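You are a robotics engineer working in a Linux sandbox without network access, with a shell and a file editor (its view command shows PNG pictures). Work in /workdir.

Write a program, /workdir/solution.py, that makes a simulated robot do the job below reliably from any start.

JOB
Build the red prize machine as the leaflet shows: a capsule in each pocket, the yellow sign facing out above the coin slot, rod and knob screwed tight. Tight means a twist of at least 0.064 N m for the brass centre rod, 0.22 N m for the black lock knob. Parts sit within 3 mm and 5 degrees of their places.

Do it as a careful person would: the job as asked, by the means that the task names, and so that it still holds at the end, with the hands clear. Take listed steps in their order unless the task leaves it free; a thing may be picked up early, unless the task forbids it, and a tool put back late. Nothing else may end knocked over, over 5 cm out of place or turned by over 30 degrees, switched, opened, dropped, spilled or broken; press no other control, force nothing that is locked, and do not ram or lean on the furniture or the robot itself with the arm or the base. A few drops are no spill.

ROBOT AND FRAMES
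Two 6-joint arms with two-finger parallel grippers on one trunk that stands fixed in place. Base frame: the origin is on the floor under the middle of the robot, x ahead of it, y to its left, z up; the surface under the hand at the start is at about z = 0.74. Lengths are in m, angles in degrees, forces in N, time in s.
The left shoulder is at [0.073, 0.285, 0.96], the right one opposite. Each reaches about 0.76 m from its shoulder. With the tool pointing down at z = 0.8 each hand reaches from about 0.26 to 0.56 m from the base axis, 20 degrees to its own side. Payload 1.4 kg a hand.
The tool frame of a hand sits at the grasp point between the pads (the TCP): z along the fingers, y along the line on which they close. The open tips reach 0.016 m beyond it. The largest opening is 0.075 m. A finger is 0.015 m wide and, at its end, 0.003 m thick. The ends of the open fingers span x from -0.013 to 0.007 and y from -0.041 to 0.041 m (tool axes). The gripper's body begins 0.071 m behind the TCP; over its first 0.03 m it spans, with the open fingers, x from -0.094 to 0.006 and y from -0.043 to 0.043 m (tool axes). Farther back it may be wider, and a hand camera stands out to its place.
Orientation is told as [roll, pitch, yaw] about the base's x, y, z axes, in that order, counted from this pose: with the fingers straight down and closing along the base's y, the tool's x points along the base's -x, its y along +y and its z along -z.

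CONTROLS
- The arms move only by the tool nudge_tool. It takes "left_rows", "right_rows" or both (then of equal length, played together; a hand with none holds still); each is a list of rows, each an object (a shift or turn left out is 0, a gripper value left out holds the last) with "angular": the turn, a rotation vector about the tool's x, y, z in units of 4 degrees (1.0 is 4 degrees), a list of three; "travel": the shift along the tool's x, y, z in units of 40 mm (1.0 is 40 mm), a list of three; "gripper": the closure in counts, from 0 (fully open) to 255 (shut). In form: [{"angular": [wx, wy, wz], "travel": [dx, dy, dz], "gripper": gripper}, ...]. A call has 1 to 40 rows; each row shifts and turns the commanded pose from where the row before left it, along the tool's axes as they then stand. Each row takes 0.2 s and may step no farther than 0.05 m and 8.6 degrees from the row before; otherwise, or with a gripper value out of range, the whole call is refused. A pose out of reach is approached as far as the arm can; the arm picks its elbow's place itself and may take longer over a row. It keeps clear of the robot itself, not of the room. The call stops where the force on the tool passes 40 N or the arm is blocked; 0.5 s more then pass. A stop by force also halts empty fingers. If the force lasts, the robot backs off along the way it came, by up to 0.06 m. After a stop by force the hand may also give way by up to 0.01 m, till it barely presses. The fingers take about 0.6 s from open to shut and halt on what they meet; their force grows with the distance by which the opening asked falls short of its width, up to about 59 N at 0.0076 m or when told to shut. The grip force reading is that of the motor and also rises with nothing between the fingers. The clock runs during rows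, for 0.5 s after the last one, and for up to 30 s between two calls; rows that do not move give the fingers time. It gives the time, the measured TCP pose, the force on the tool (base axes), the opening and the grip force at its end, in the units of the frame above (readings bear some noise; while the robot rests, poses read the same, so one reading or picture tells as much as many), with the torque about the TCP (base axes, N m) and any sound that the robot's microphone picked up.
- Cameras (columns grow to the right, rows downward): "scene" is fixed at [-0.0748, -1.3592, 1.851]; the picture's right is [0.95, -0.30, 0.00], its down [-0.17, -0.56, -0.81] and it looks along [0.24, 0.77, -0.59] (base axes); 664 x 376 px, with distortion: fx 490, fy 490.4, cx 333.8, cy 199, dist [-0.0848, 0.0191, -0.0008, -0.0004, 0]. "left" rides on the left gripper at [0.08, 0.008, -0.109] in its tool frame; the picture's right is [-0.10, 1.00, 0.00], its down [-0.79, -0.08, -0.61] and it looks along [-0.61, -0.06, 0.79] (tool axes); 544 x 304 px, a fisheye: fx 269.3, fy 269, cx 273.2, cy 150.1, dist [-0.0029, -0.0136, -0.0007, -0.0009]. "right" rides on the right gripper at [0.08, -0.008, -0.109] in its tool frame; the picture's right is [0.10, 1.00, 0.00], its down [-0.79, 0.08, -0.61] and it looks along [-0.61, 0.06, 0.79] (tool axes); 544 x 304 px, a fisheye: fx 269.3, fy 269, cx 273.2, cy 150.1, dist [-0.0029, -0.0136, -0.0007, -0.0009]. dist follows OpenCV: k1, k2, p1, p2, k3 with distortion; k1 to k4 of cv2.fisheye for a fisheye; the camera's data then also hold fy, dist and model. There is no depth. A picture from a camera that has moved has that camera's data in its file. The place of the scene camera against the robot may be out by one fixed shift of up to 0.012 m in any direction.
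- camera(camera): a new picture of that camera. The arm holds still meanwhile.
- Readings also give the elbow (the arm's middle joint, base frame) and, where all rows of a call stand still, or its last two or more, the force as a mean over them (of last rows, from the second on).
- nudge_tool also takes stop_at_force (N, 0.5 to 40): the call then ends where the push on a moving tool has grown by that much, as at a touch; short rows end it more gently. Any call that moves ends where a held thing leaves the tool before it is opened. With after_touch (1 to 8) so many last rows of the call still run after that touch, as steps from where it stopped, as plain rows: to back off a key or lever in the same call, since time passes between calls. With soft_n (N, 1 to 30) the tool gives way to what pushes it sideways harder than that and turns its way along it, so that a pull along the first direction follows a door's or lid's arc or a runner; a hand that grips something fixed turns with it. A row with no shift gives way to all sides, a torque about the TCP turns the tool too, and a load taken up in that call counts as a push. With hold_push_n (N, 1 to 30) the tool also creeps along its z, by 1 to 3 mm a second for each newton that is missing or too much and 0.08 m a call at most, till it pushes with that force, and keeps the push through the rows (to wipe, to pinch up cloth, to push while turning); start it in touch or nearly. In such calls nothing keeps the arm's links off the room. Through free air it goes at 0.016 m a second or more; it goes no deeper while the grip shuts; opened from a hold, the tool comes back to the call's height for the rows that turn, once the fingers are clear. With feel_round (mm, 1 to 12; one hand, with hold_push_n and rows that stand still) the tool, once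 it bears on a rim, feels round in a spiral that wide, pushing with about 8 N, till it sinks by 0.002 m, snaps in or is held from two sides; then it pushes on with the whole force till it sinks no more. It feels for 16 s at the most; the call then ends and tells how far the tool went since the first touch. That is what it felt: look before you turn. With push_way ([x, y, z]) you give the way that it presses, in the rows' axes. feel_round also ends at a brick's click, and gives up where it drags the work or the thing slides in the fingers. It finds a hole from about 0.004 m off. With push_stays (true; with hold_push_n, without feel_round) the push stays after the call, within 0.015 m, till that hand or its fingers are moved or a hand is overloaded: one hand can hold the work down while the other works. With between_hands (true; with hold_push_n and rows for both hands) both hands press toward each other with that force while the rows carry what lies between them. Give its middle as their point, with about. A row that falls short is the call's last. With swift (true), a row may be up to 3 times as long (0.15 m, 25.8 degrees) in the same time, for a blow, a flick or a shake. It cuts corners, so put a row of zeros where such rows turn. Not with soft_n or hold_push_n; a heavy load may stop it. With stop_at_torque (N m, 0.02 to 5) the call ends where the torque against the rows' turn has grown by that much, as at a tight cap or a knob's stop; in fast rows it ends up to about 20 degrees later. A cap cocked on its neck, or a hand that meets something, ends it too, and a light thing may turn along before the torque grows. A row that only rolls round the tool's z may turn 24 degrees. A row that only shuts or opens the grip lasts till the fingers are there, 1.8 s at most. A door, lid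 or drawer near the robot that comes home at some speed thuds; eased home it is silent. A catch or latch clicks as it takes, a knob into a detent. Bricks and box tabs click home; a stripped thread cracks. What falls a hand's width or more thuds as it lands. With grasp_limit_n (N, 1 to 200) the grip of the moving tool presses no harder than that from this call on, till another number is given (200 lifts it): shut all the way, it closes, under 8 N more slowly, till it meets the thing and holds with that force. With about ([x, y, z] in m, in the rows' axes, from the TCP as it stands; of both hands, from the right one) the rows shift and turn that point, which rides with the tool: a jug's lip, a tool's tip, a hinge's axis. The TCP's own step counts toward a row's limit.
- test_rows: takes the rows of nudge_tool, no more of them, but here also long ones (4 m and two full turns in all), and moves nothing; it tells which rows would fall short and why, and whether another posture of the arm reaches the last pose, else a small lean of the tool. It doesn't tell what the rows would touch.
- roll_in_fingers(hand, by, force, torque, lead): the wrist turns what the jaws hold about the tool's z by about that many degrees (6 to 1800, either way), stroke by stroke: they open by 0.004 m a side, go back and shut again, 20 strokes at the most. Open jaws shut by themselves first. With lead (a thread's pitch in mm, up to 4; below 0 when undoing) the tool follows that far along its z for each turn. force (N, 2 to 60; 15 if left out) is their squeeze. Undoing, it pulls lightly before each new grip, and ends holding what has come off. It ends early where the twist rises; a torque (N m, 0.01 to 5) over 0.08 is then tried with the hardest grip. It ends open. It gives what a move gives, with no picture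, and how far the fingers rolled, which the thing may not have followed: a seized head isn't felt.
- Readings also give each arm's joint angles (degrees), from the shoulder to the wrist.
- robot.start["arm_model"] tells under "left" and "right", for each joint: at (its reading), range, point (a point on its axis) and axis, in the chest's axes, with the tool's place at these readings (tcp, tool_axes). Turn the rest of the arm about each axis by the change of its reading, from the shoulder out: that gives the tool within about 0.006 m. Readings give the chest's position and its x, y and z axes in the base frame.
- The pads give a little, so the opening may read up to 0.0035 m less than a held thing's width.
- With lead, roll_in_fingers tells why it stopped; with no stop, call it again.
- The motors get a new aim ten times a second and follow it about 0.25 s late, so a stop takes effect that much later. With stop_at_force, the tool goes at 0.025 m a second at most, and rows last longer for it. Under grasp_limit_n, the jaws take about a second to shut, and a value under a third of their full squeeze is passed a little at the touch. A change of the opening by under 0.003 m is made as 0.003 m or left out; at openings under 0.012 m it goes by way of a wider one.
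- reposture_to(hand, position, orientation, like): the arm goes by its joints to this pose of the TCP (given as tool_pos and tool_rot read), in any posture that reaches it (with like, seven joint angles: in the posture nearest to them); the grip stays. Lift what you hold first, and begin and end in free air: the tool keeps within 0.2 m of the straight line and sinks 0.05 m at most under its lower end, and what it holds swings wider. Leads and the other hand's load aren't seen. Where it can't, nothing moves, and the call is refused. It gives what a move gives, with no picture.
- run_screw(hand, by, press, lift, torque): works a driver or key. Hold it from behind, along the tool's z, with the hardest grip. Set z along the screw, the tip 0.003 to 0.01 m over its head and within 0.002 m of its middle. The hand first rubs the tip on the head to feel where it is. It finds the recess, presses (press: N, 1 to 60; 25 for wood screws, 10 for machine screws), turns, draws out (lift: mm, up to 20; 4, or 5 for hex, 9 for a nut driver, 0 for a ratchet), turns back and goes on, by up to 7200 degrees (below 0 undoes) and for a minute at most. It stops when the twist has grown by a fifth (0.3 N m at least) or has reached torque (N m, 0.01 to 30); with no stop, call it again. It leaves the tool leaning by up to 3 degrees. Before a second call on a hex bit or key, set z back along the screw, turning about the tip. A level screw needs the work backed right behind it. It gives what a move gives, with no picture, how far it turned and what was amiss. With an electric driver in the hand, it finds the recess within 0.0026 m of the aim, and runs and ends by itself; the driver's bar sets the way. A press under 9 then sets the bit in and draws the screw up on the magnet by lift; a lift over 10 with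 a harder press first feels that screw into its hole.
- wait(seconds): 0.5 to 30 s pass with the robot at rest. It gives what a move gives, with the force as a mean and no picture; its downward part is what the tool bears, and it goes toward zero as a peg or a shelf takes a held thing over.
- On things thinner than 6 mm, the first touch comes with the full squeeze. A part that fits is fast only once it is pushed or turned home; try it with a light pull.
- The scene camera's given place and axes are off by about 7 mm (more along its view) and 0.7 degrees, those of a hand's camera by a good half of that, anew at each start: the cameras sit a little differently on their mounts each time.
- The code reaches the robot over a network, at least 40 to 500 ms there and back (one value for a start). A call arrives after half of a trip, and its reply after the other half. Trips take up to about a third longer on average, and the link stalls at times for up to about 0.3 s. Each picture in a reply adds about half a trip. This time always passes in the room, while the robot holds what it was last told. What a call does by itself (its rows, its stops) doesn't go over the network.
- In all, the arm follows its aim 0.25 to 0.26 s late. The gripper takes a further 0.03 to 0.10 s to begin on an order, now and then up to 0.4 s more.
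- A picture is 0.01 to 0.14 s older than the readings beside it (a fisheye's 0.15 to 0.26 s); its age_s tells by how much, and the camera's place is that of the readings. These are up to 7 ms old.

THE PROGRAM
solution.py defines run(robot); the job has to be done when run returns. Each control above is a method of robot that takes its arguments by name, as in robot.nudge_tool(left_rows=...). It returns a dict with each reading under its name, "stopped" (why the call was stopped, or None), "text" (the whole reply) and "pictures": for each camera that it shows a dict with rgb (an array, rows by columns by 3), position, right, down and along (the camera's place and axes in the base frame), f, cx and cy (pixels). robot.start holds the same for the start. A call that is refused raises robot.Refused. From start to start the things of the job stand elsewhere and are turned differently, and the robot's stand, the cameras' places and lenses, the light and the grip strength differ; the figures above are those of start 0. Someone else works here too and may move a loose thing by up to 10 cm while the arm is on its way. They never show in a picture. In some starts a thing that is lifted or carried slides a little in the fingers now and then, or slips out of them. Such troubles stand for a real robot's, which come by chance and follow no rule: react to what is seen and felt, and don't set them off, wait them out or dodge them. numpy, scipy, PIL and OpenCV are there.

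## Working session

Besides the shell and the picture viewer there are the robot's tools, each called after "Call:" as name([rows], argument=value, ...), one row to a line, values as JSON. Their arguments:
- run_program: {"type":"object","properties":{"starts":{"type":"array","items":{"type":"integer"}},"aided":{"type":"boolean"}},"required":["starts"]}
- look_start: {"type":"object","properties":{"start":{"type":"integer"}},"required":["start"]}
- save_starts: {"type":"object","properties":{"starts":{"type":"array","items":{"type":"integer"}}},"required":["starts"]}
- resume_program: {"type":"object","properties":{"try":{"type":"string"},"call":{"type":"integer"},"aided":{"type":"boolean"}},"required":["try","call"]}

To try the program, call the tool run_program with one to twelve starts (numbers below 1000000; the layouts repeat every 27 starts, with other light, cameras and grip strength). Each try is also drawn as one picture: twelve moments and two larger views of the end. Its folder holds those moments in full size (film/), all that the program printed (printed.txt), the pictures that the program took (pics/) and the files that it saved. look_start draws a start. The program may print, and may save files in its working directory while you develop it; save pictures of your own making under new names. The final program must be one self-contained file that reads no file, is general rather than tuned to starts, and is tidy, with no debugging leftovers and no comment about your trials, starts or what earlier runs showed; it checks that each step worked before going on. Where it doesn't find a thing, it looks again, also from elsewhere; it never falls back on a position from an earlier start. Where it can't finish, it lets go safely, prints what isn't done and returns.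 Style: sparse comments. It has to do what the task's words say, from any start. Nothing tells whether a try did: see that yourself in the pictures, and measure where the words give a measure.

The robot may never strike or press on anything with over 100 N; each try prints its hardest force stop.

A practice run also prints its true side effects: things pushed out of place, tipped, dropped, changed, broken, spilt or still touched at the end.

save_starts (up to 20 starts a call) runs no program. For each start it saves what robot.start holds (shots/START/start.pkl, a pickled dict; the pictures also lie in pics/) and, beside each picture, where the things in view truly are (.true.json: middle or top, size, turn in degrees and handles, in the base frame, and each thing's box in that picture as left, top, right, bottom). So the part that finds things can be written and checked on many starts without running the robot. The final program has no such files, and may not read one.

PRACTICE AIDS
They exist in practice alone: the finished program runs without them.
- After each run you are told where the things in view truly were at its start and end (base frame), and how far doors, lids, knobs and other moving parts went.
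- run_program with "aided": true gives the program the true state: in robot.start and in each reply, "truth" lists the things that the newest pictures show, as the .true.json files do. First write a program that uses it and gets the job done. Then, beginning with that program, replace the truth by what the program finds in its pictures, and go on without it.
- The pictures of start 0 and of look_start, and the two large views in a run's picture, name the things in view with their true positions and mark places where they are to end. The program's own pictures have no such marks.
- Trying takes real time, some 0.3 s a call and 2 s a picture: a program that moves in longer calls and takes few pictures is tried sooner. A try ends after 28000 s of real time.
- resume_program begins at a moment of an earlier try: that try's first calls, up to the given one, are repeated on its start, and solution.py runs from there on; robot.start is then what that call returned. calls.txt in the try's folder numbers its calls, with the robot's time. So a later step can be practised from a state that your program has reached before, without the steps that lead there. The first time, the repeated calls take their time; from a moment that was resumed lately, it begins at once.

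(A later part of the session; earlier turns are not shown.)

```bash
cd /workdir && cat src/j_job.py src/i_move.py
```

```text
# ---------------------------------------------------------------- the job

ANY_WAY = np.arange(12) * math.pi / 6


class Builder(Mover):
    """Follows the leaflet."""

    def mounted(self, *shapes):
        return [body for body in self.every(*shapes) if body.holder is self.base]

    def waiting(self, *shapes):
        return [body for body in self.every(*shapes) if body.holder is not self.base]

    def anchors(self, part, seat):
        """The mounted parts that form this seat."""
        if part.shape in (PANE, SIGN):
            return [post for post in self.mounted(POST) if np.linalg.norm((post.seat - seat)[:2, 3]) < 0.07]
        return self.mounted({CAPSULE: WHEEL, LID: ROD, KNOB: ROD}.get(part.shape))

    def mount(self, part, seats, torque=None):
        """Puts the part in one of the seats, screws it tight if a torque is given, and checks it."""
        for attempt in itertools.count():
            try:
                self.let_go()
                threaded = torque and part.holder is self.base
                if self.racked(part):
                    self.bring(part, seats)
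                elif part.holder is None and part.shape in PORTABLE:
                    self.draw_in(part, seats)
                arm, seat = self.take(part, [shift(z=THREAD[part.shape]) @ part.seat] if threaded else seats)
                if not threaded:
                    self.lift(arm)
                    seat = self.insert(arm, seat, self.anchors(part, seat))
                if torque:
                    self.park(self.room.other(arm))
                    self.screw(arm, seat, torque)
                else:
                    self.release(arm, self.base, seat)
                return self.inspect(arm, part)
            except Trouble as trouble:
                self.note('trouble %s' % trouble)
                if attempt == 4:
                    raise

    def bring(self, pane, seats):
        """Slides the rack, where that is needed, till a hold on the pane suits one of the seats."""
        sign = self.every(SIGN)[0]
        if pane is sign or len(self.riders(pane.holder)) == 4 or not self.choose(pane, seats):
            self.haul(pane.holder, sign, lambda tries: self.rack_way(
                pane, self.base.pose @ WALLS[0], (2.5 + 0.5 * tries) * bool(self.choose(pane, seats))))

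    def draw_in(self, part, seats):
        """Rakes a far part in till a hold on it suits one of the seats."""
        arm = self.nearer(part)
        for _ in range(3):
            if np.linalg.norm((part.pos - arm.foot)[:2]) > 0.57 and not self.choose(part, seats):
                self.rake(arm, part)

    def inspect(self, arm, part):
        """Checks in pictures that the part sits in its seat, and not next to it."""
        seat, views = part.seat, [self.view(arm), self.view(self.room.other(arm))]
        for share in (0.5, 0.47, 0.44, 0.4):
            if not self.track(views):
                self.follow_base()
            fits, misses = [], []
            for doubt in (1, 4):
                fits.append(self.refine(views, {part: own_axes(part, spread(doubt, doubt, 1.5 * doubt, 0.5, 0.5, 1))}, [self.base]))
                self.note('inspect' if doubt == 1 else 'wide', fits[-1], part, self.offset(part, seat))
                misses.append(np.linalg.norm(self.offset(part, seat)[:3]))
                fits[-1].undo()
            astray = misses[0] > 0.0033 or misses[1] > 0.0055 and fits[1].score(part) > fits[0].score(part) + 20
            if fits[0].shows(part, share, above=0.09 if part.shape in (PANE, SIGN) else -1.0) and not astray:
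                return
            top = part.skin[part.shape.skin[:, 2] > part.shape.height - 0.01]
            views = [self.look(hand, top, (0.16, 0.3), (25, 60), lambda q, cameras: self.room.rng.uniform(0, 0.6, len(q)),
                               [part], 0.6, [self.deck()]) or self.view(hand) for hand in self.arms]
        raise Trouble(f"the {part.name} is not in its place")

    def vacant(self, seats, *shapes):
        taken = [body.seat[:2, 3] for body in self.mounted(*shapes)]
        return [seat for seat in seats if all(np.linalg.norm(seat[:2, 3] - place) > 0.015 for place in taken)]

    def farthest(self, seats):
        """Those of the seats that lie farthest from the robot."""
        away = [np.linalg.norm((self.base.pose @ seat)[:2, 3] - self.right.foot[:2]) for seat in seats]
        return [seat for seat, distance in zip(seats, away) if distance > max(away) - 0.001]

    def prepare(self):
        """Finds the kit and slides the base to a good place, again if it does not stay there."""
        self.survey()
        self.home = self.every(PANE_RACK)[0].pose
        for _ in range(3):
            start = self.base.pos
            moved = self.haul(self.base, self.base, self.base_way)
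            site = self.base.pos
            if moved:
                self.calibrate(5 if np.linalg.norm(site - start) > 0.06 else 3)
            if np.linalg.norm(self.base.pos - site) < 0.015:
                return

    def wheel(self):
        self.mount(self.every(WHEEL)[0], [yawed(a, UP * DECK) for a in QUARTERS])

    def capsules(self):
        seats = [yawed(a) @ yawed(b, (POCKET, 0, DECK)) for a in QUARTERS for b in ANY_WAY]
        for capsule in self.waiting(CAPSULE):
            self.mount(capsule, self.vacant(seats, CAPSULE))

    def rod(self):
        self.mount(self.every(ROD)[0], [yawed(a, UP * (DECK + 0.0095)) for a in ANY_WAY], 0.1)

    def posts(self):
        seats = [yawed(a, (x, y, DECK - 0.024)) for x, y in CORNERS for a in QUARTERS]
        for post in self.waiting(POST)[::-1]:
            self.mount(post, self.farthest(self.vacant(seats, POST)))

    def panes(self):
        seats = [wall @ yawed(a) for wall in WALLS[1:] for a in (0, math.pi)]
        for pane in self.waiting(PANE)[::-1]:
            self.mount(pane, self.vacant(seats, PANE))
        self.mount(self.every(SIGN)[0], WALLS[:1])

    def lid(self):
        self.mount(self.every(LID)[0], [yawed(a, UP * (DECK + 0.094)) for a in QUARTERS])

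    def knob(self):
        self.mount(self.every(KNOB)[0], [yawed(a, UP * (DECK + 0.13)) for a in ANY_WAY], 0.3)

    def clear_away(self):
        """Empties both hands and takes them clear of the work."""
        for _ in range(3):
            with suppress(Trouble):
                self.let_go()
        for arm in self.arms:
            with suppress(Trouble):
                if not arm.held:
                    self.unclasp(arm, min(arm.opening + 0.012, 0.075))
                self.park(arm)


def run(robot):
    builder = Builder(robot)
    steps = [builder.wheel, builder.capsules, builder.rod, builder.posts, builder.panes, builder.lid, builder.knob]
    try:
        builder.prepare()
        while steps:
            steps[0]()
            del steps[0]
        print("The prize machine is built.")
    except (Trouble, robot.Refused) as trouble:
        print(f"Stopped: {trouble}. Not done: {', '.join(step.__name__ for step in steps)}.")
    finally:
        builder.clear_away()


# ---------------------------------------------------------------- bringing things into reach

FRICTION, RELIEF, FRICTION_ARM = {BASE: 9.5, PANE_RACK: 2.5}, {BASE: 12.0, PANE_RACK: 0.0}, 0.075
LOW_BALLS = np.array([(84, 0, -118, 24), (-8, -28, -86, 19), (-8, 28, -86, 19), (-44, 0, -166, 48)]) / 1000


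class Mover(Worker):
    """Slides the base, and if need be the pane rack or a far part, to where the arms can work on them."""

    def slideways(self, thing, step, steps, turn, turns):
        """Poses to which the thing can be slid, the cost of getting there, and a function that gives the way."""
        size = (2 * steps + 1, 2 * steps + 1, 2 * turns + 1)
        cells = np.indices(size).reshape(3, -1).T - [steps, steps, turns]
        poses = np.tile(np.eye(4), (len(cells), 1, 1))
        poses[:, :3, :3] = about(2, heading(thing.pose) + cells[:, 2] * turn)
        poses[:, :3, 3] = thing.pos + cells * [step, step, 0]
        feet = thing.shape.foot @ np.swapaxes(poses[:, :3, :3], 1, 2) + poses[:, None, :3, 3]
        others = [body for body in self.room.standing() if body is not thing and body.holder is None]
        fixed, loose = (self.room.elbowroom([body.skin for body in others if (body.shape in PORTABLE) == portable], feet).min(1)
                        for portable in (False, True))
        start = len(cells) // 2
        toll = 1 + 4 * np.exp(-fixed / 0.01) + 2 * np.exp(-loose / 0.01) + 4 * (loose < 0.008)
        toll[fixed < min(0.008, fixed[start] - 0.001)] = np.inf
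        index, links = np.arange(len(cells)).reshape(size), []
        for move in list(itertools.product((-1, 0, 1), repeat=3))[14:]:
            a, b = (index[tuple(slice(max(0, sign * d), n + min(0, sign * d)) for d, n in zip(move, size))].ravel() for sign in (-1, 1))
            cost = np.linalg.norm(np.array(move) * [step, step, 0.1 * turn]) * (toll[a] + toll[b]) / 2
            links.append(np.c_[cost, a, b][np.isfinite(cost)])
        cost, a, b = np.vstack(links).T
        graph = coo_matrix((cost, (a.astype(int), b.astype(int))), (len(cells),) * 2)
        effort, before = dijkstra(graph, directed=False, indices=start, return_predecessors=True)
        reached = np.flatnonzero(np.isfinite(effort))

        def way(i):
            chain = [reached[i]]
            while chain[-1] != start:
                chain.append(before[chain[-1]])
            return poses[chain[::-1]]

        return poses[reached], 2 * effort[reached] + 2 * np.exp(-fixed[reached] / 0.02), way

    def strains(self, poses, heights, avoid=False):
        """For each pose of a pane and each hold, a cost that grows as the right arm nears its limits or the machine."""
        tools = poses[:, None] @ KINDS[PANE].holds
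        margin = np.min([self.right.margin(self.right.solve(shift(z=z) @ tools)) for z in heights], axis=0)
        cost = 8 / np.maximum(margin, 3) + 2 * np.maximum(6 - margin, 0)
        if avoid:
            balls = carried(tools, LOW_BALLS) - np.r_[self.base.pos, 0]
            gap = np.maximum(np.hypot(balls[..., 0], balls[..., 1]) - 0.09, balls[..., 2] - 0.195) - balls[..., 3]
            cost += 250 * np.maximum(0.015 - gap.min(-1), 0)
        return cost

    def rack_way(self, pane, front=None, toll=2.5):
        """A way for the pane rack that brings this pane into reach; toll is the cost of moving it at all.
        The sign pane, its handle, goes last and is taken with the rack back near home."""
        rack, kind, sign = pane.holder, KINDS[PANE], self.every(SIGN)[0]
        poses, cost, way = self.slideways(rack, 0.01, 17 if pane is sign else 12, 5 * DEG, 15 if pane is sign else 10)
        moved = np.linalg.norm((poses - rack.pose)[:, :3] * [0.07, 0.07, 0, 1], axis=(1, 2))
        away = self.astray(poses)
        astray = away > np.where(moved < 1e-6, 0.9, 0.8)
        cost += toll * (moved > 1e-6) if toll else 100 * (moved < 0.012)
        if pane is sign:
            cost += astray * (200 + 20 * away)
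        else:
            cost += astray * (5 + 0.5 * away + 4 * np.maximum(away - 2.8, 0))
            cost += 2 * (kind.costs + self.strains(poses @ pane.slot, (0, 0.055), True)).min(1)
        some = np.flatnonzero(~astray)
        holding = kind.costs + (0 if front is None else self.strains(front[None], (0, kind.entry + 0.012))[0])
        cost[some] += (holding + self.strains(poses[some] @ sign.slot, (0, 0.055), True)).min(1)
        return way(np.argmin(cost))

    def astray(self, poses):
        """How far the pane rack at these poses is from home, as a share of what is allowed."""
        turned = wrap(np.arctan2(poses[..., 1, 0], poses[..., 0, 0]) - heading(self.home))
        return np.maximum(np.linalg.norm(poses[..., :3, 3] - self.home[:3, 3], axis=-1) / 0.05, np.abs(turned) / (31.5 * DEG))

    def base_way(self, tries):
        """A way for the base to a place where both arms work well and all four panes can go in.
        With every try, more has to be gained by it."""
        kind, start, sign = KINDS[PANE], self.base.pose, self.every(SIGN)[0]
        poses, cost, way = self.slideways(self.base, 0.015, 18, 10 * DEG, 18)
        left, right = (np.linalg.norm((poses[:, :3, 3] - arm.foot)[:, :2], axis=1) for arm in self.arms)
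        cost += ((right - 0.4) / 0.07) ** 2 + (np.maximum(left - 0.5, 0) / 0.08) ** 2
        cost += (0.8 + 0.6 * tries) * (np.abs(poses - start).max((1, 2)) > 1e-6)
        best = np.argsort(cost)[:2500]
        putting = [kind.costs + self.strains(poses[best] @ wall, (0, kind.entry + 0.012)) for wall in WALLS]
        cost = cost[best] + sum(costs.min(1) for costs in putting[1:])
        self.base.pose = place = poses[best[np.argmin(cost + putting[0].min(1))]]
        stand = self.rack_way(self.every(PANE)[-1])[-1]
        if self.astray(stand) > 0.8:
            stand = self.rack_way(sign)[-1]
        taking = self.strains(stand[None] @ sign.slot, (0, 0.055), True)
        self.base.pose = start
        cost += (putting[0] + taking).min(1) + 15 * np.linalg.norm(poses[best, :3, 3] - place[:3, 3], axis=1)
        return way(best[np.argmin(cost)])

    def handhold(self, thing, handle, way, gape, twist=0.0):
        """The arm and the hold on the handle that go farthest along the way, and how many of its poses they reach."""
        kind = KINDS[thing.shape]
        pads = carried(kind.holds, finger_points(0))[..., :3]
        holds = np.array([nudged(hold, np.r_[0, 0, 0, 0, 0, twist], pad[pad[:, 2] < handle.shape.height].mean(0))
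                          for hold, pad in zip(kind.holds, pads)])
        tools = (way @ inverse(thing.pose) @ self.tipped(handle))[:, None] @ holds
        tools[0] = self.astride(handle, holds)
        options, yielding = [], self.neighbours(handle) * (gape < kind.gape)
        for arm in self.arms:
            q, above = arm.solve(tools), arm.solve(shift(z=self.rise(handle)) @ tools)
            margin = np.minimum.accumulate(np.minimum(arm.margin(q), arm.margin(above)))
            for i in np.flatnonzero(margin[0] > 4):
                if self.room.clearance(arm, [q[0, i], above[0, i]], gape, alone=True, yielding=yielding).min() > 0.001:
                    free = margin[:, i] > 4
                    free[free] = self.room.clearance(arm, q[free, i], gape, [thing] + self.riders(thing), alone=True) > 0.004
                    count = int(np.cumprod(free).sum())
                    if count >= min(2, len(way)):
                        cost = kind.costs[i] + 8 / margin[count - 1, i] + self.staleness(thing, arm, q[0, i])
                        options.append((cost - 6 * count / len(way), arm, holds[i], count))
        return min(options, key=lambda option: option[0])[1:] if options else None

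    def tow(self, arm, thing, grasp, way):
        """Pulls the gripped thing along the way, as hard as it takes to keep it sliding.
        The hand bears some of the base's weight, or it would tip, and grips anew before it creeps off."""
        kind, metric = KINDS[thing.shape], np.array([1, 1, 0, 0, 0, FRICTION_ARM])
        pull, stalls, gripped = 0.5, 0, 0
        for tug in range(20 + 6 * len(way)):
            before = thing.pose
            gaps = [np.linalg.norm(twist_between(before, pose) * metric) for pose in way]
            ahead = next((i for i in range(np.argmin(gaps) + 1, len(way)) if gaps[i] > 0.012), -1)
            if gaps[ahead] < 0.004 or stalls > 3:
                return
            if thing is self.base and tug > gripped + 9 and 0.0045 < (arm.tool() - before @ grasp)[2, 3] < 0.009:
                self.follow(arm, [arm.aim, arm.joints], 0.012)
                self.unclasp(arm, kind.width + 0.01)
                self.settle(arm, before @ grasp, within=0.0015)
                self.fingers(arm, 0, kind.force)
                pull, gripped = 0.85 * pull, tug
                self.note('regrip')
            if not kind.held_at(arm.opening):
                return
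            course = twist_between(before, way[ahead]) / gaps[ahead]
            goal = nudged(before, course * min(gaps[ahead], 0.006)) @ grasp
            q, load = arm.solve(goal), pull * FRICTION[thing.shape] * course * metric ** 2
            if arm.margin(q) < 0:
                return
            strain = arm.strain(q, np.r_[before[:2, 3], goal[2, 3]], load[:3] + UP * RELIEF[thing.shape], load[3:])
            if not self.follow(arm, [arm.aim, q + strain], 0.012, 0):
                return
            tool = arm.tool()
            turn = yawed(np.angle(complex(*tool[:2, 1]) / complex(*grasp[:2, 1])))
            thing.pose = shift(*(tool - turn @ grasp)[:2, 3], TABLE) @ turn
            gained = twist_between(before, thing.pose) * metric ** 2 @ course
            pull = float(np.clip(pull + np.clip(25 * (0.006 - gained), -0.15, 0.12), 0, 1.7))
            stalls = stalls + 1 if gained < 0.001 and pull > 1.69 else 0
            self.note('tug %.2f %.1f %d' % (pull, gained * 1e3, ahead), None, None, twist_between(tool, thing.pose @ grasp))

    def drag(self, thing, handle, way):
        """Grips the handle and slides the thing along the way, as far as one grip goes."""
        wide, narrow = KINDS[thing.shape].gape, KINDS[handle.shape].gape
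        turning = math.copysign(DEG, wrap(heading(way[-1]) - heading(way[0])))
        twists = (10, 20, 30, -10, -20, -30, 40, -40) * (thing is not handle)
        for gape, twist in [(wide, 0), (narrow, 0)] + [(wide, twist) for twist in twists]:
            found = self.handhold(thing, handle, way[:1] if twist else way, gape, twist * turning)
            if found:
                break
        else:
            raise Trouble(f"no hold by which to slide the {thing.name}")
        arm, hold, count = found
        self.note('drag %s %s tilt %.0f: %d of %d' % (thing.name, arm.name, lean(hold @ DOWN) / DEG, count, len(way)))
        self.tried.append((thing, arm, arm.solve(self.astride(handle, hold))))
        self.grip(arm, handle, hold, gape)
        self.tried.pop()
        if count > 1:
            self.tow(arm, thing, inverse(thing.pose) @ handle.pose @ hold, way[:count])
        elif thing is not handle:
            twist = wrap(np.angle(complex(*arm.tool()[:2, 1]) / complex(*thing.pose[:2, 1])), math.pi)
            thing.pose = nudged(thing.pose, np.r_[0, 0, 0, 0, 0, twist], arm.tool()[:3, 3])
        self.withdraw(arm, handle, gape)

    @staticmethod
    def hook(arm, part, tilt, inward=0.0):
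        """The tool's pose with the back of the shut fingers on the part's far edge, that much nearer to the arm."""
        bearing = math.atan2(*(part.pos - arm.foot)[1::-1])
        edge = yawed(bearing, part.pos) @ shift(KINDS[part.shape].width / 2 - inward, 0, part.shape.height)
        sideways = yawed(-arm.side * math.pi / 2) @ shift(0.002, -0.0055 * arm.side, -0.009)
        return edge @ pitched(3 * inward - tilt * DEG) @ DOWN @ sideways

    def rake(self, arm, part):
        """Draws a part that lies too far out for any hold toward the arm."""
        self.locate(arm, part)
        tilt = next((t for t in range(44, 68, 2) if arm.margin(arm.solve(self.hook(arm, part, t))) > 3), 68)
        above = shift(z=0.025) @ self.hook(arm, part, tilt)
        entry = above @ shift(z=-max(0.04, part.pos[0] - self.room.wall + 0.04))
        self.go(arm, entry, 0)
        self.slide(arm, entry, above)
        self.settle(arm, above, within=0.0015)
        self.confirm(self.view(arm), part, 0.6)
        inward = np.r_[np.zeros(8), np.linspace(0, 0.07, 24)]
        tools = np.array([self.hook(arm, part, tilt, by) for by in inward])
        q, out = arm.solve(tools), unit((part.pos - arm.foot) * [1, 1, 0])
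        raked = np.c_[part.middle - np.outer(inward, out), np.full(len(q), part.shape.size)]
        gaps = self.room.gaps(np.concatenate([rough_balls(arm, q, 0), raked[:, None]], 1), self.room.standing([part]))
        count = int(np.cumprod((gaps > 0) & (arm.margin(q) > 0)).sum())
        self.note('rake tilt %d count %d' % (tilt, count))
        if count > 10:
            loads = (1.5 + part.shape.weight) * (UP + np.outer(inward > 0, out))
            path = [joints + arm.strain(joints, tool[:3, 3], -load) for joints, tool, load in zip(q, tools, loads)]
            self.play(arm, np.vstack([np.linspace(arm.aim, path[0], 9)[1:], path[8:count]]))
            part.pose = shift(*-inward[count - 1] * out) @ part.pose
            entry = shift(z=0.06) @ tools[count - 1] @ shift(z=-0.06)
            self.follow(arm, [arm.aim, arm.solve(shift(z=0.035) @ tools[count - 1])], 0.01)
        self.slide(arm, arm.tool(), entry)

    def set_aside(self, part, outlines):
        """Puts a part down on a free spot, clear of these outlines."""
        spots = table_grid(0.02).reshape(-1, 3)
        outlines = outlines + [body.skin for body in self.room.standing() if body is not part]
        room = self.room.elbowroom(outlines, spots) - np.linalg.norm(part.shape.foot, axis=1).max()
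        cost = np.linalg.norm(spots - part.pos, axis=1) + 2 * np.maximum(spots[:, 0] - 0.5, 0) - 4 * np.minimum(room, 0.05)
        spots = spots[room > 0.012][np.argsort(cost[room > 0.012])]
        for some in np.array_split(spots, 1 + len(spots) // 6)[:8]:
            seats = [inverse(self.base.pose) @ yawed(heading(part.pose) + a, spot) for spot in some for a in (-0.7, 0, 0.7)]
            if self.choose(part, seats):
                arm, seat = self.take(part, seats)
                self.lift(arm)
                self.go(arm, self.aimed(arm, seat, 0.025))
                self.lower(arm, seat, 0.0)
                return self.release(arm, None, self.base.pose @ seat)
        raise Trouble(f"no room to put the {part.name} aside")

    def haul(self, thing, handle, plan):
        """Slides a thing till plan finds nothing more to gain. True if it was moved."""
        moved = False
        self.locate(self.right, handle)
        for tries in range(12):
            way = plan(tries)
            if len(way) == 1:
                break
            swept = [apply(pose, thing.shape.skin) for pose in way]
            blocking = [body for body in self.every(*PORTABLE) if body.holder is None and self.room.elbowroom(
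                swept, apply(body.pose, body.shape.foot), False).min() < 0.008]
            try:
                if blocking:
                    self.set_aside(blocking[0], swept)
                else:
                    moved = True
                    self.drag(thing, handle, way)
            except Trouble as trouble:
                self.note('trouble %s' % trouble)
                self.let_go()
            self.follow_base() if thing is self.base else self.locate(self.right, handle)
        return moved

    def let_go(self):
        """Puts what the hands hold back where it came from."""
        for arm in self.arms:
            if arm.held:
                holder, seat, grasp, _, draw = arm.source
                place = inverse(self.base.pose) @ (holder.pose @ seat if holder else seat)
                for (x, y), arm.grasp in itertools.product(1.5 * PECKS[2:-1], (grasp, arm.grasp)):
                    self.go(arm, self.aimed(arm, place @ shift(x, y), draw))
                    self.settle(arm, self.aimed(arm, place @ shift(x, y), draw), arm.held.pos)
                    if self.lower(arm, place @ shift(x, y), 0.0) < 0.006:
                        break
                    self.back_off(arm, place, draw)
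                else:
                    self.lower(arm, place, 0.0)
                self.release(arm, holder, seat)
```

```bash
cd /workdir && cat src/c_wfind.py src/e_room.py
```

```text
# ---------------------------------------------------------------- searching pictures

GREY, SHADOW, WHITE, DARK, BLACK, RED, WOOD, YELLOW, GOLD, BLUE, DIMNESS = range(11)
PALETTE = np.array([(1, 1, 1), (0.68, 0.68, 0.68), (1.38, 1.36, 1.33), (0.42, 0.42, 0.4), (0.17, 0.17, 0.17),
                    (1.35, 0.52, 0.47), (1.03, 0.83, 0.58), (1.42, 1.17, 0.68), (0.76, 0.54, 0.08), (0.27, 0.52, 0.68)])


def redness(rgb):
    r, g, b = np.moveaxis(rgb, -1, 0)
    return np.clip(((r - np.maximum(g, b)) / (r + 25) - 0.22) / 0.15, 0, 1) * (g - b < 0.45 * (r - b))


def blueness(rgb):
    r, _, b = np.moveaxis(rgb, -1, 0)
    return np.clip(((b - r) / (b + 25) - 0.2) / 0.15, 0, 1)


def yellowness(rgb):
    _, g, b = np.moveaxis(rgb, -1, 0)
    return np.clip(((g - b) / (g + 25) - 0.2) / 0.15, 0, 1)


def table_grid(step, x=(0.18, 0.86), y=(-0.62, 0.62)):
    xs, ys = np.meshgrid(np.arange(*x, step), np.arange(*y, step), indexing="ij")
    return np.stack([xs, ys, np.full(xs.shape, TABLE)], -1)


def hues(view):
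    """Each pixel's share in each colour of the palette, and its dimness, judged against the table's grey."""
    def tones(rgb):
        total = rgb.sum(-1) + 0.3
        return np.stack([0.8 * np.log(total), 6 * (rgb[..., 0] - rgb[..., 1]) / total,
                         6 * (rgb[..., 1] - rgb[..., 2]) / total], -1).astype(np.float32)

    if view.hues is None:
        uv = view.project(table_grid(0.015, (0.36, 0.68), (-0.48, 0.48)).reshape(1, -1, 3))
        plain = view.colours(uv)[view.shows(uv)]
        plain = plain[np.ptp(plain, axis=1) < 0.25 * plain.max(1)]
        grey = np.percentile(plain, 60, axis=0) if len(plain) > 20 else np.full(3, 165.0)
        known = tones(PALETTE)
        nearness = (tones(view.image / grey) @ known.T - (known ** 2).sum(1) / 2) / 0.12 ** 2
        shares = np.exp(nearness - nearness.max(-1, keepdims=True))
        dimness = np.clip(np.log(grey.max() / (view.image.max(-1) + 4)) / 3, 0, 1)
        view.hues = (255 * np.dstack([shares / shares.sum(-1, keepdims=True), dimness])).astype(np.uint8)
    return view.hues


def red_boxes(view, half, height, spots):
    """Poses, best first, at which a box on one of the spots fills a red patch of the picture."""
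    red = np.where(view.blind, 0.4, redness(view.image)).astype(np.float32)
    tops = view.project(spots + UP * height)
    spots = spots[view.shows(tops) & (view.colours(tops[None], cv2.blur(red, (15, 15)))[0] > 0.5)]
    corners = np.array(list(itertools.product((-half, 0, half), (-half, 0, half), (0, height))))
    scored = []
    for spot, angle in itertools.product(spots, np.arange(0, 90, 6) * DEG):
        pose = yawed(angle, spot)
        uv = view.project(apply(pose, corners))
        low = np.maximum(uv.min(0).astype(int), 0)
        patch = red[low[1]:int(uv[:, 1].max()) + 1:2, low[0]:int(uv[:, 0].max()) + 1:2]
        mask = cv2.fillConvexPoly(np.zeros(patch.shape, np.uint8), cv2.convexHull(((uv - low) * 4).astype(np.int32)), 1, shift=3)
        scored.append((float((patch[mask > 0] - 0.4).sum()), pose))
    best = []
    for score, pose in sorted(scored, key=lambda entry: -entry[0]):
        if score > 50 and all(np.linalg.norm(pose[:3, 3] - other[:3, 3]) > 0.08 for other in best):
            best.append(pose)
    return best


class Pattern:
    """How a thing looks from above: groups of level points that have, or lack, some colours."""
    STEP = 0.003

    def __init__(self, period, *groups):
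        self.angles = np.arange(0, period, 3) * DEG
        self.groups = [(colours, weight, np.array(points)[:, :3]) for colours, weight, points in groups]

    def search(self, views, count=7):
        """The best scores over the table, each with its pose."""
        grid = table_grid(self.STEP)
        rows, cols = grid.shape[:2]
        pad, maps = 45, {}
        for colours, _, points in self.groups:
            if (colours, points[0, 2]) not in maps:
                maps[colours, points[0, 2]] = np.pad(self.level(views, grid + UP * points[0, 2], colours), pad)
        best, turn = np.zeros((2, rows, cols), np.float32)
        for angle in self.angles:
            score = np.zeros_like(best)
            for colours, weight, points in self.groups:
                cells = (apply(yawed(angle), points)[:, :2] / self.STEP).round().astype(int) + pad
                level = maps[colours, points[0, 2]]
                score += sum(level[i:i + rows, j:j + cols] for i, j in cells) * (weight / len(cells))
            turn[score > best] = angle
            best = np.maximum(best, score)
        found = []
        for _ in range(count):
            cell = np.unravel_index(best.argmax(), best.shape)
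            found.append((float(best[cell]), yawed(float(turn[cell]), grid[cell])))
            best[np.linalg.norm(grid - grid[cell], axis=-1) < 0.025] = 0
        return found

    @staticmethod
    def level(views, points, colours):
        """How much of these colours the views show at the points, near and steep views counting most."""
        total, weights = 0.0, 0.5
        for view in views:
            uv, rays = view.project(points), view.eye - points
            squares = (rays ** 2).sum(-1)
            weight = view.shows(uv) * np.maximum(rays[..., 2] / np.sqrt(squares) - 0.3, 0) / squares ** 2 / 4
            total = total + weight * view.colours(uv, hues(view)[..., list(colours)].sum(-1, dtype=np.float32) / 255)
            weights = weights + weight
        return (total / weights).astype(np.float32)


# ---------------------------------------------------------------- free space

LEAFLET_END = -0.25


class Room:
    """What stands on the table, and ways for the arms between it."""

    def __init__(self, arms):
        self.arms = arms
        self.bodies = []
        self.floor, self.wall, self.bounds = TABLE + 0.145, 0.66, None
        self.rng = np.random.default_rng(1)

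    def stake_out(self):
        """The things all stand on the table and before the leaflet, so the space between them is safe."""
        points, large = (np.vstack([body.skin for body in self.bodies if body.shape is not but]) for but in (None, KNOB))
        self.floor, self.wall = TABLE, large[large[:, 1] > LEAFLET_END, 0].max() + 0.03
        self.bounds = points[:, :2].min(0) - 0.03, points[:, :2].max(0) + 0.03

    def elbowroom(self, outlines, points, bounded=True):
        """How far points on the table are from these outlines and from the bounds."""
        step, (low, high) = 0.0025, self.bounds
        xs, ys = np.meshgrid(*(np.arange(a, b, step) for a, b in zip(low, high)))
        free = (np.pad(((xs < self.wall - 0.01) | (ys < LEAFLET_END))[1:-1, 1:-1], 1) | (not bounded)).astype(np.uint8)
        for outline in outlines:
            cv2.fillConvexPoly(free, cv2.convexHull(((outline[:, :2] - low) / step).round().astype(np.int32)), 0)
        cells = ((points[..., :2] - low) / step).round().astype(int).clip(0, np.array(free.shape[::-1]) - 1)
        return cv2.distanceTransform(free, cv2.DIST_L2, 5)[cells[..., 1], cells[..., 0]] * step

    def other(self, arm):
        return next(a for a in self.arms if a is not arm)

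    def standing(self, but=()):
        held = [arm.held for arm in self.arms]
        return [b for b in self.bodies if b not in held and b not in but]

    def gaps(self, balls, bodies, far=0.06):
        """For each row of balls, the least distance to the bodies."""
        flat = balls.reshape(-1, 4)
        gaps = np.full(len(flat), far)
        for body in bodies:
            offset = flat[:, :3] - body.middle
            near = np.flatnonzero(np.einsum("ij,ij->i", offset, offset) < (body.shape.size + gaps + flat[:, 3]) ** 2)
            if len(near):
                gaps[near] = np.minimum(gaps[near], body.distance(flat[near, :3]) - flat[near, 3])
        return gaps.reshape(balls.shape[:-1]).min(-1)

    def clearance(self, arm, q, opening=None, but=(), loaded=True, alone=False, yielding=()):
        """The room left round the arm, with what it holds, at each row of joint readings."""
        q = np.atleast_2d(q)
        opening = arm.opening if opening is None else opening
        hand = [finger_points(opening), HAND_BALLS]
        if loaded and arm.held:
            skin = apply(arm.grasp, arm.held.shape.skin)
            hand.append(np.c_[skin, np.zeros(len(skin))])
        balls = np.concatenate([carried(arm.tool(q), np.vstack(hand)), link_balls(arm, q)[:, 3:]], 1)
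        room = np.minimum(self.gaps(balls, self.standing([*but, *yielding]) + [STAND]), self.gaps(balls, yielding) + 0.005)
        room = np.minimum(room, (balls[..., 2] - balls[..., 3]).min(1) - self.floor)
        wall = self.wall + 0.3 * (balls[..., 2] - TABLE) + 2 * np.maximum(LEAFLET_END - balls[..., 1], 0)
        room = np.minimum(room, (wall - balls[..., 0] - balls[..., 3]).min(1))
        shoulder, elbow = np.moveaxis(arm.chain(q)[1][:, :2, None], 1, 0)
        offsets, bone = balls[:, :-8, :3] - shoulder, unit(elbow - shoulder)
        offsets = offsets - bone * (offsets * bone).sum(-1, keepdims=True).clip(-0.03, UPPER_ARM)
        room = np.minimum(room, (np.linalg.norm(offsets, axis=-1) - balls[:, :-8, 3]).min(1) - 0.05)
        other = self.other(arm)
        if not alone:
            mine, theirs = rough_balls(arm, q, opening), rough_balls(other, other.joints, other.opening)
            if loaded and arm.held:
                mine = np.concatenate([mine, carried(arm.tool(q), hand[2][::4])], 1)
            squares = (mine[..., :3] ** 2).sum(-1)[..., None] + (theirs[:, :3] ** 2).sum(1) - 2 * mine[..., :3] @ theirs[:, :3].T
            apart = np.sqrt(np.maximum(squares, 0)) - mine[..., 3:] - theirs[:, 3]
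            room = np.minimum(room, apart.min((1, 2)) - 0.02)
            if other.held:
                room = np.minimum(room, self.gaps(balls, [other.held]))
        return room

    @staticmethod
    def effort(a, b):
        return np.linalg.norm((b - a) * [0.45, 0.4, 0.35, 0.22, 0.2, 0.1], axis=-1)

    def passable(self, arm, a, b, wanted):
        """Whether the straight way in joint space is free; wanted(q) is the room asked for."""
        way = np.linspace(a, b, 2 + int(self.effort(a, b) / 0.012))[1:-1]
        for some in (way[2::5], np.delete(way, np.s_[2::5], 0)):
            if len(some) and (self.clearance(arm, some) < wanted(some)).any():
                return False
        return True

    def route(self, arm, goal, room):
        """Joint readings to pass through on a way to goal that leaves this much room, or None."""
        ends = np.array([arm.joints, goal])
        tight = np.minimum(self.clearance(arm, ends), room) - 0.002

        def wanted(q):
            return np.minimum((tight + 0.25 * self.effort(q[:, None], ends)).min(1), room)

        if self.passable(arm, *ends, wanted):
            return ends
        tools = arm.tool(ends)
        nodes = [arm.solve(shift(z=z) @ T @ shift(z=-back)) for T in tools for z in (0, 0.03, 0.07, 0.12) for back in (0, 0.04)]
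        blend = self.rng.uniform(-0.1, 1.1, (120, 1))
        nodes += list(ends[0] + (ends[1] - ends[0]) * blend + [0, -0.15, -0.15, 0, 0, 0]
                      + self.rng.normal(0, 1, (120, 6)) * [0.25, 0.25, 0.25, 0.3, 0.2, 0.3])
        nodes = np.array(nodes)
        nodes = nodes[arm.margin(nodes) > 3]
        nodes = np.vstack([ends, nodes[self.clearance(arm, nodes) > wanted(nodes)][:70]])
        cost = self.effort(nodes[:, None], nodes[None]) + 0.03
        checked = {(0, 1): False}
        cost[0, 1] = cost[1, 0] = np.inf
        while len(checked) < 250:
            before = dijkstra(cost, indices=0, return_predecessors=True)[1]
            if before[1] < 0:
                return None
            chain = [1]
            while chain[-1]:
                chain.append(before[chain[-1]])
            for a, b in zip(chain, chain[1:]):
                key = (min(a, b), max(a, b))
                if key not in checked:
                    checked[key] = self.passable(arm, nodes[a], nodes[b], wanted)
                if not checked[key]:
                    cost[a, b] = cost[b, a] = np.inf
                    break
            else:
                return nodes[chain[::-1]]
        return None

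    def outlooks(self, arm, target, distance, elevation, stray, count):
        """Joint readings from which the camera has target near the spot above the fingers, and the camera's poses."""
        draw = self.rng.uniform
        rays = about(2, draw(-math.pi, math.pi, count)) @ about(1, math.pi / 2 + draw(*elevation, count) * DEG)
        off = about(1, draw(-stray, stray, count) * DEG) @ about(0, -draw(13 - stray / 3, 18, count) * DEG)
        cameras = np.tile(np.eye(4), (count, 1, 1))
        cameras[:, :3, :3] = rays @ about(2, draw(-math.pi, math.pi, count)) @ off
        cameras[:, :3, 3] = target - rays[..., 2] * draw(*distance, (count, 1))
        q = arm.solve(cameras @ inverse(arm.lens()))
        good = arm.margin(q) > 6
        return q[good], cameras[good]

    def exposed(self, arm, eye, points, but=()):
        """The share of points that neither the things nor the other arm hide from eye."""
        other = self.other(arm)
        balls = rough_balls(other, other.joints, other.opening)
        rays, offsets = points - eye, balls[:, :3] - eye
        along = unit(rays) @ offsets.T
        hidden = (((offsets ** 2).sum(1) - along ** 2 < balls[:, 3] ** 2) & (along > 0)
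                  & (along < np.linalg.norm(rays, axis=1)[:, None])).any(1)
        for body in self.standing(but):
            if np.linalg.norm(body.middle - points.mean(0)) < 0.3:
                hidden |= body.hides(eye, points, -0.0005)
        return 1 - hidden.mean()
```

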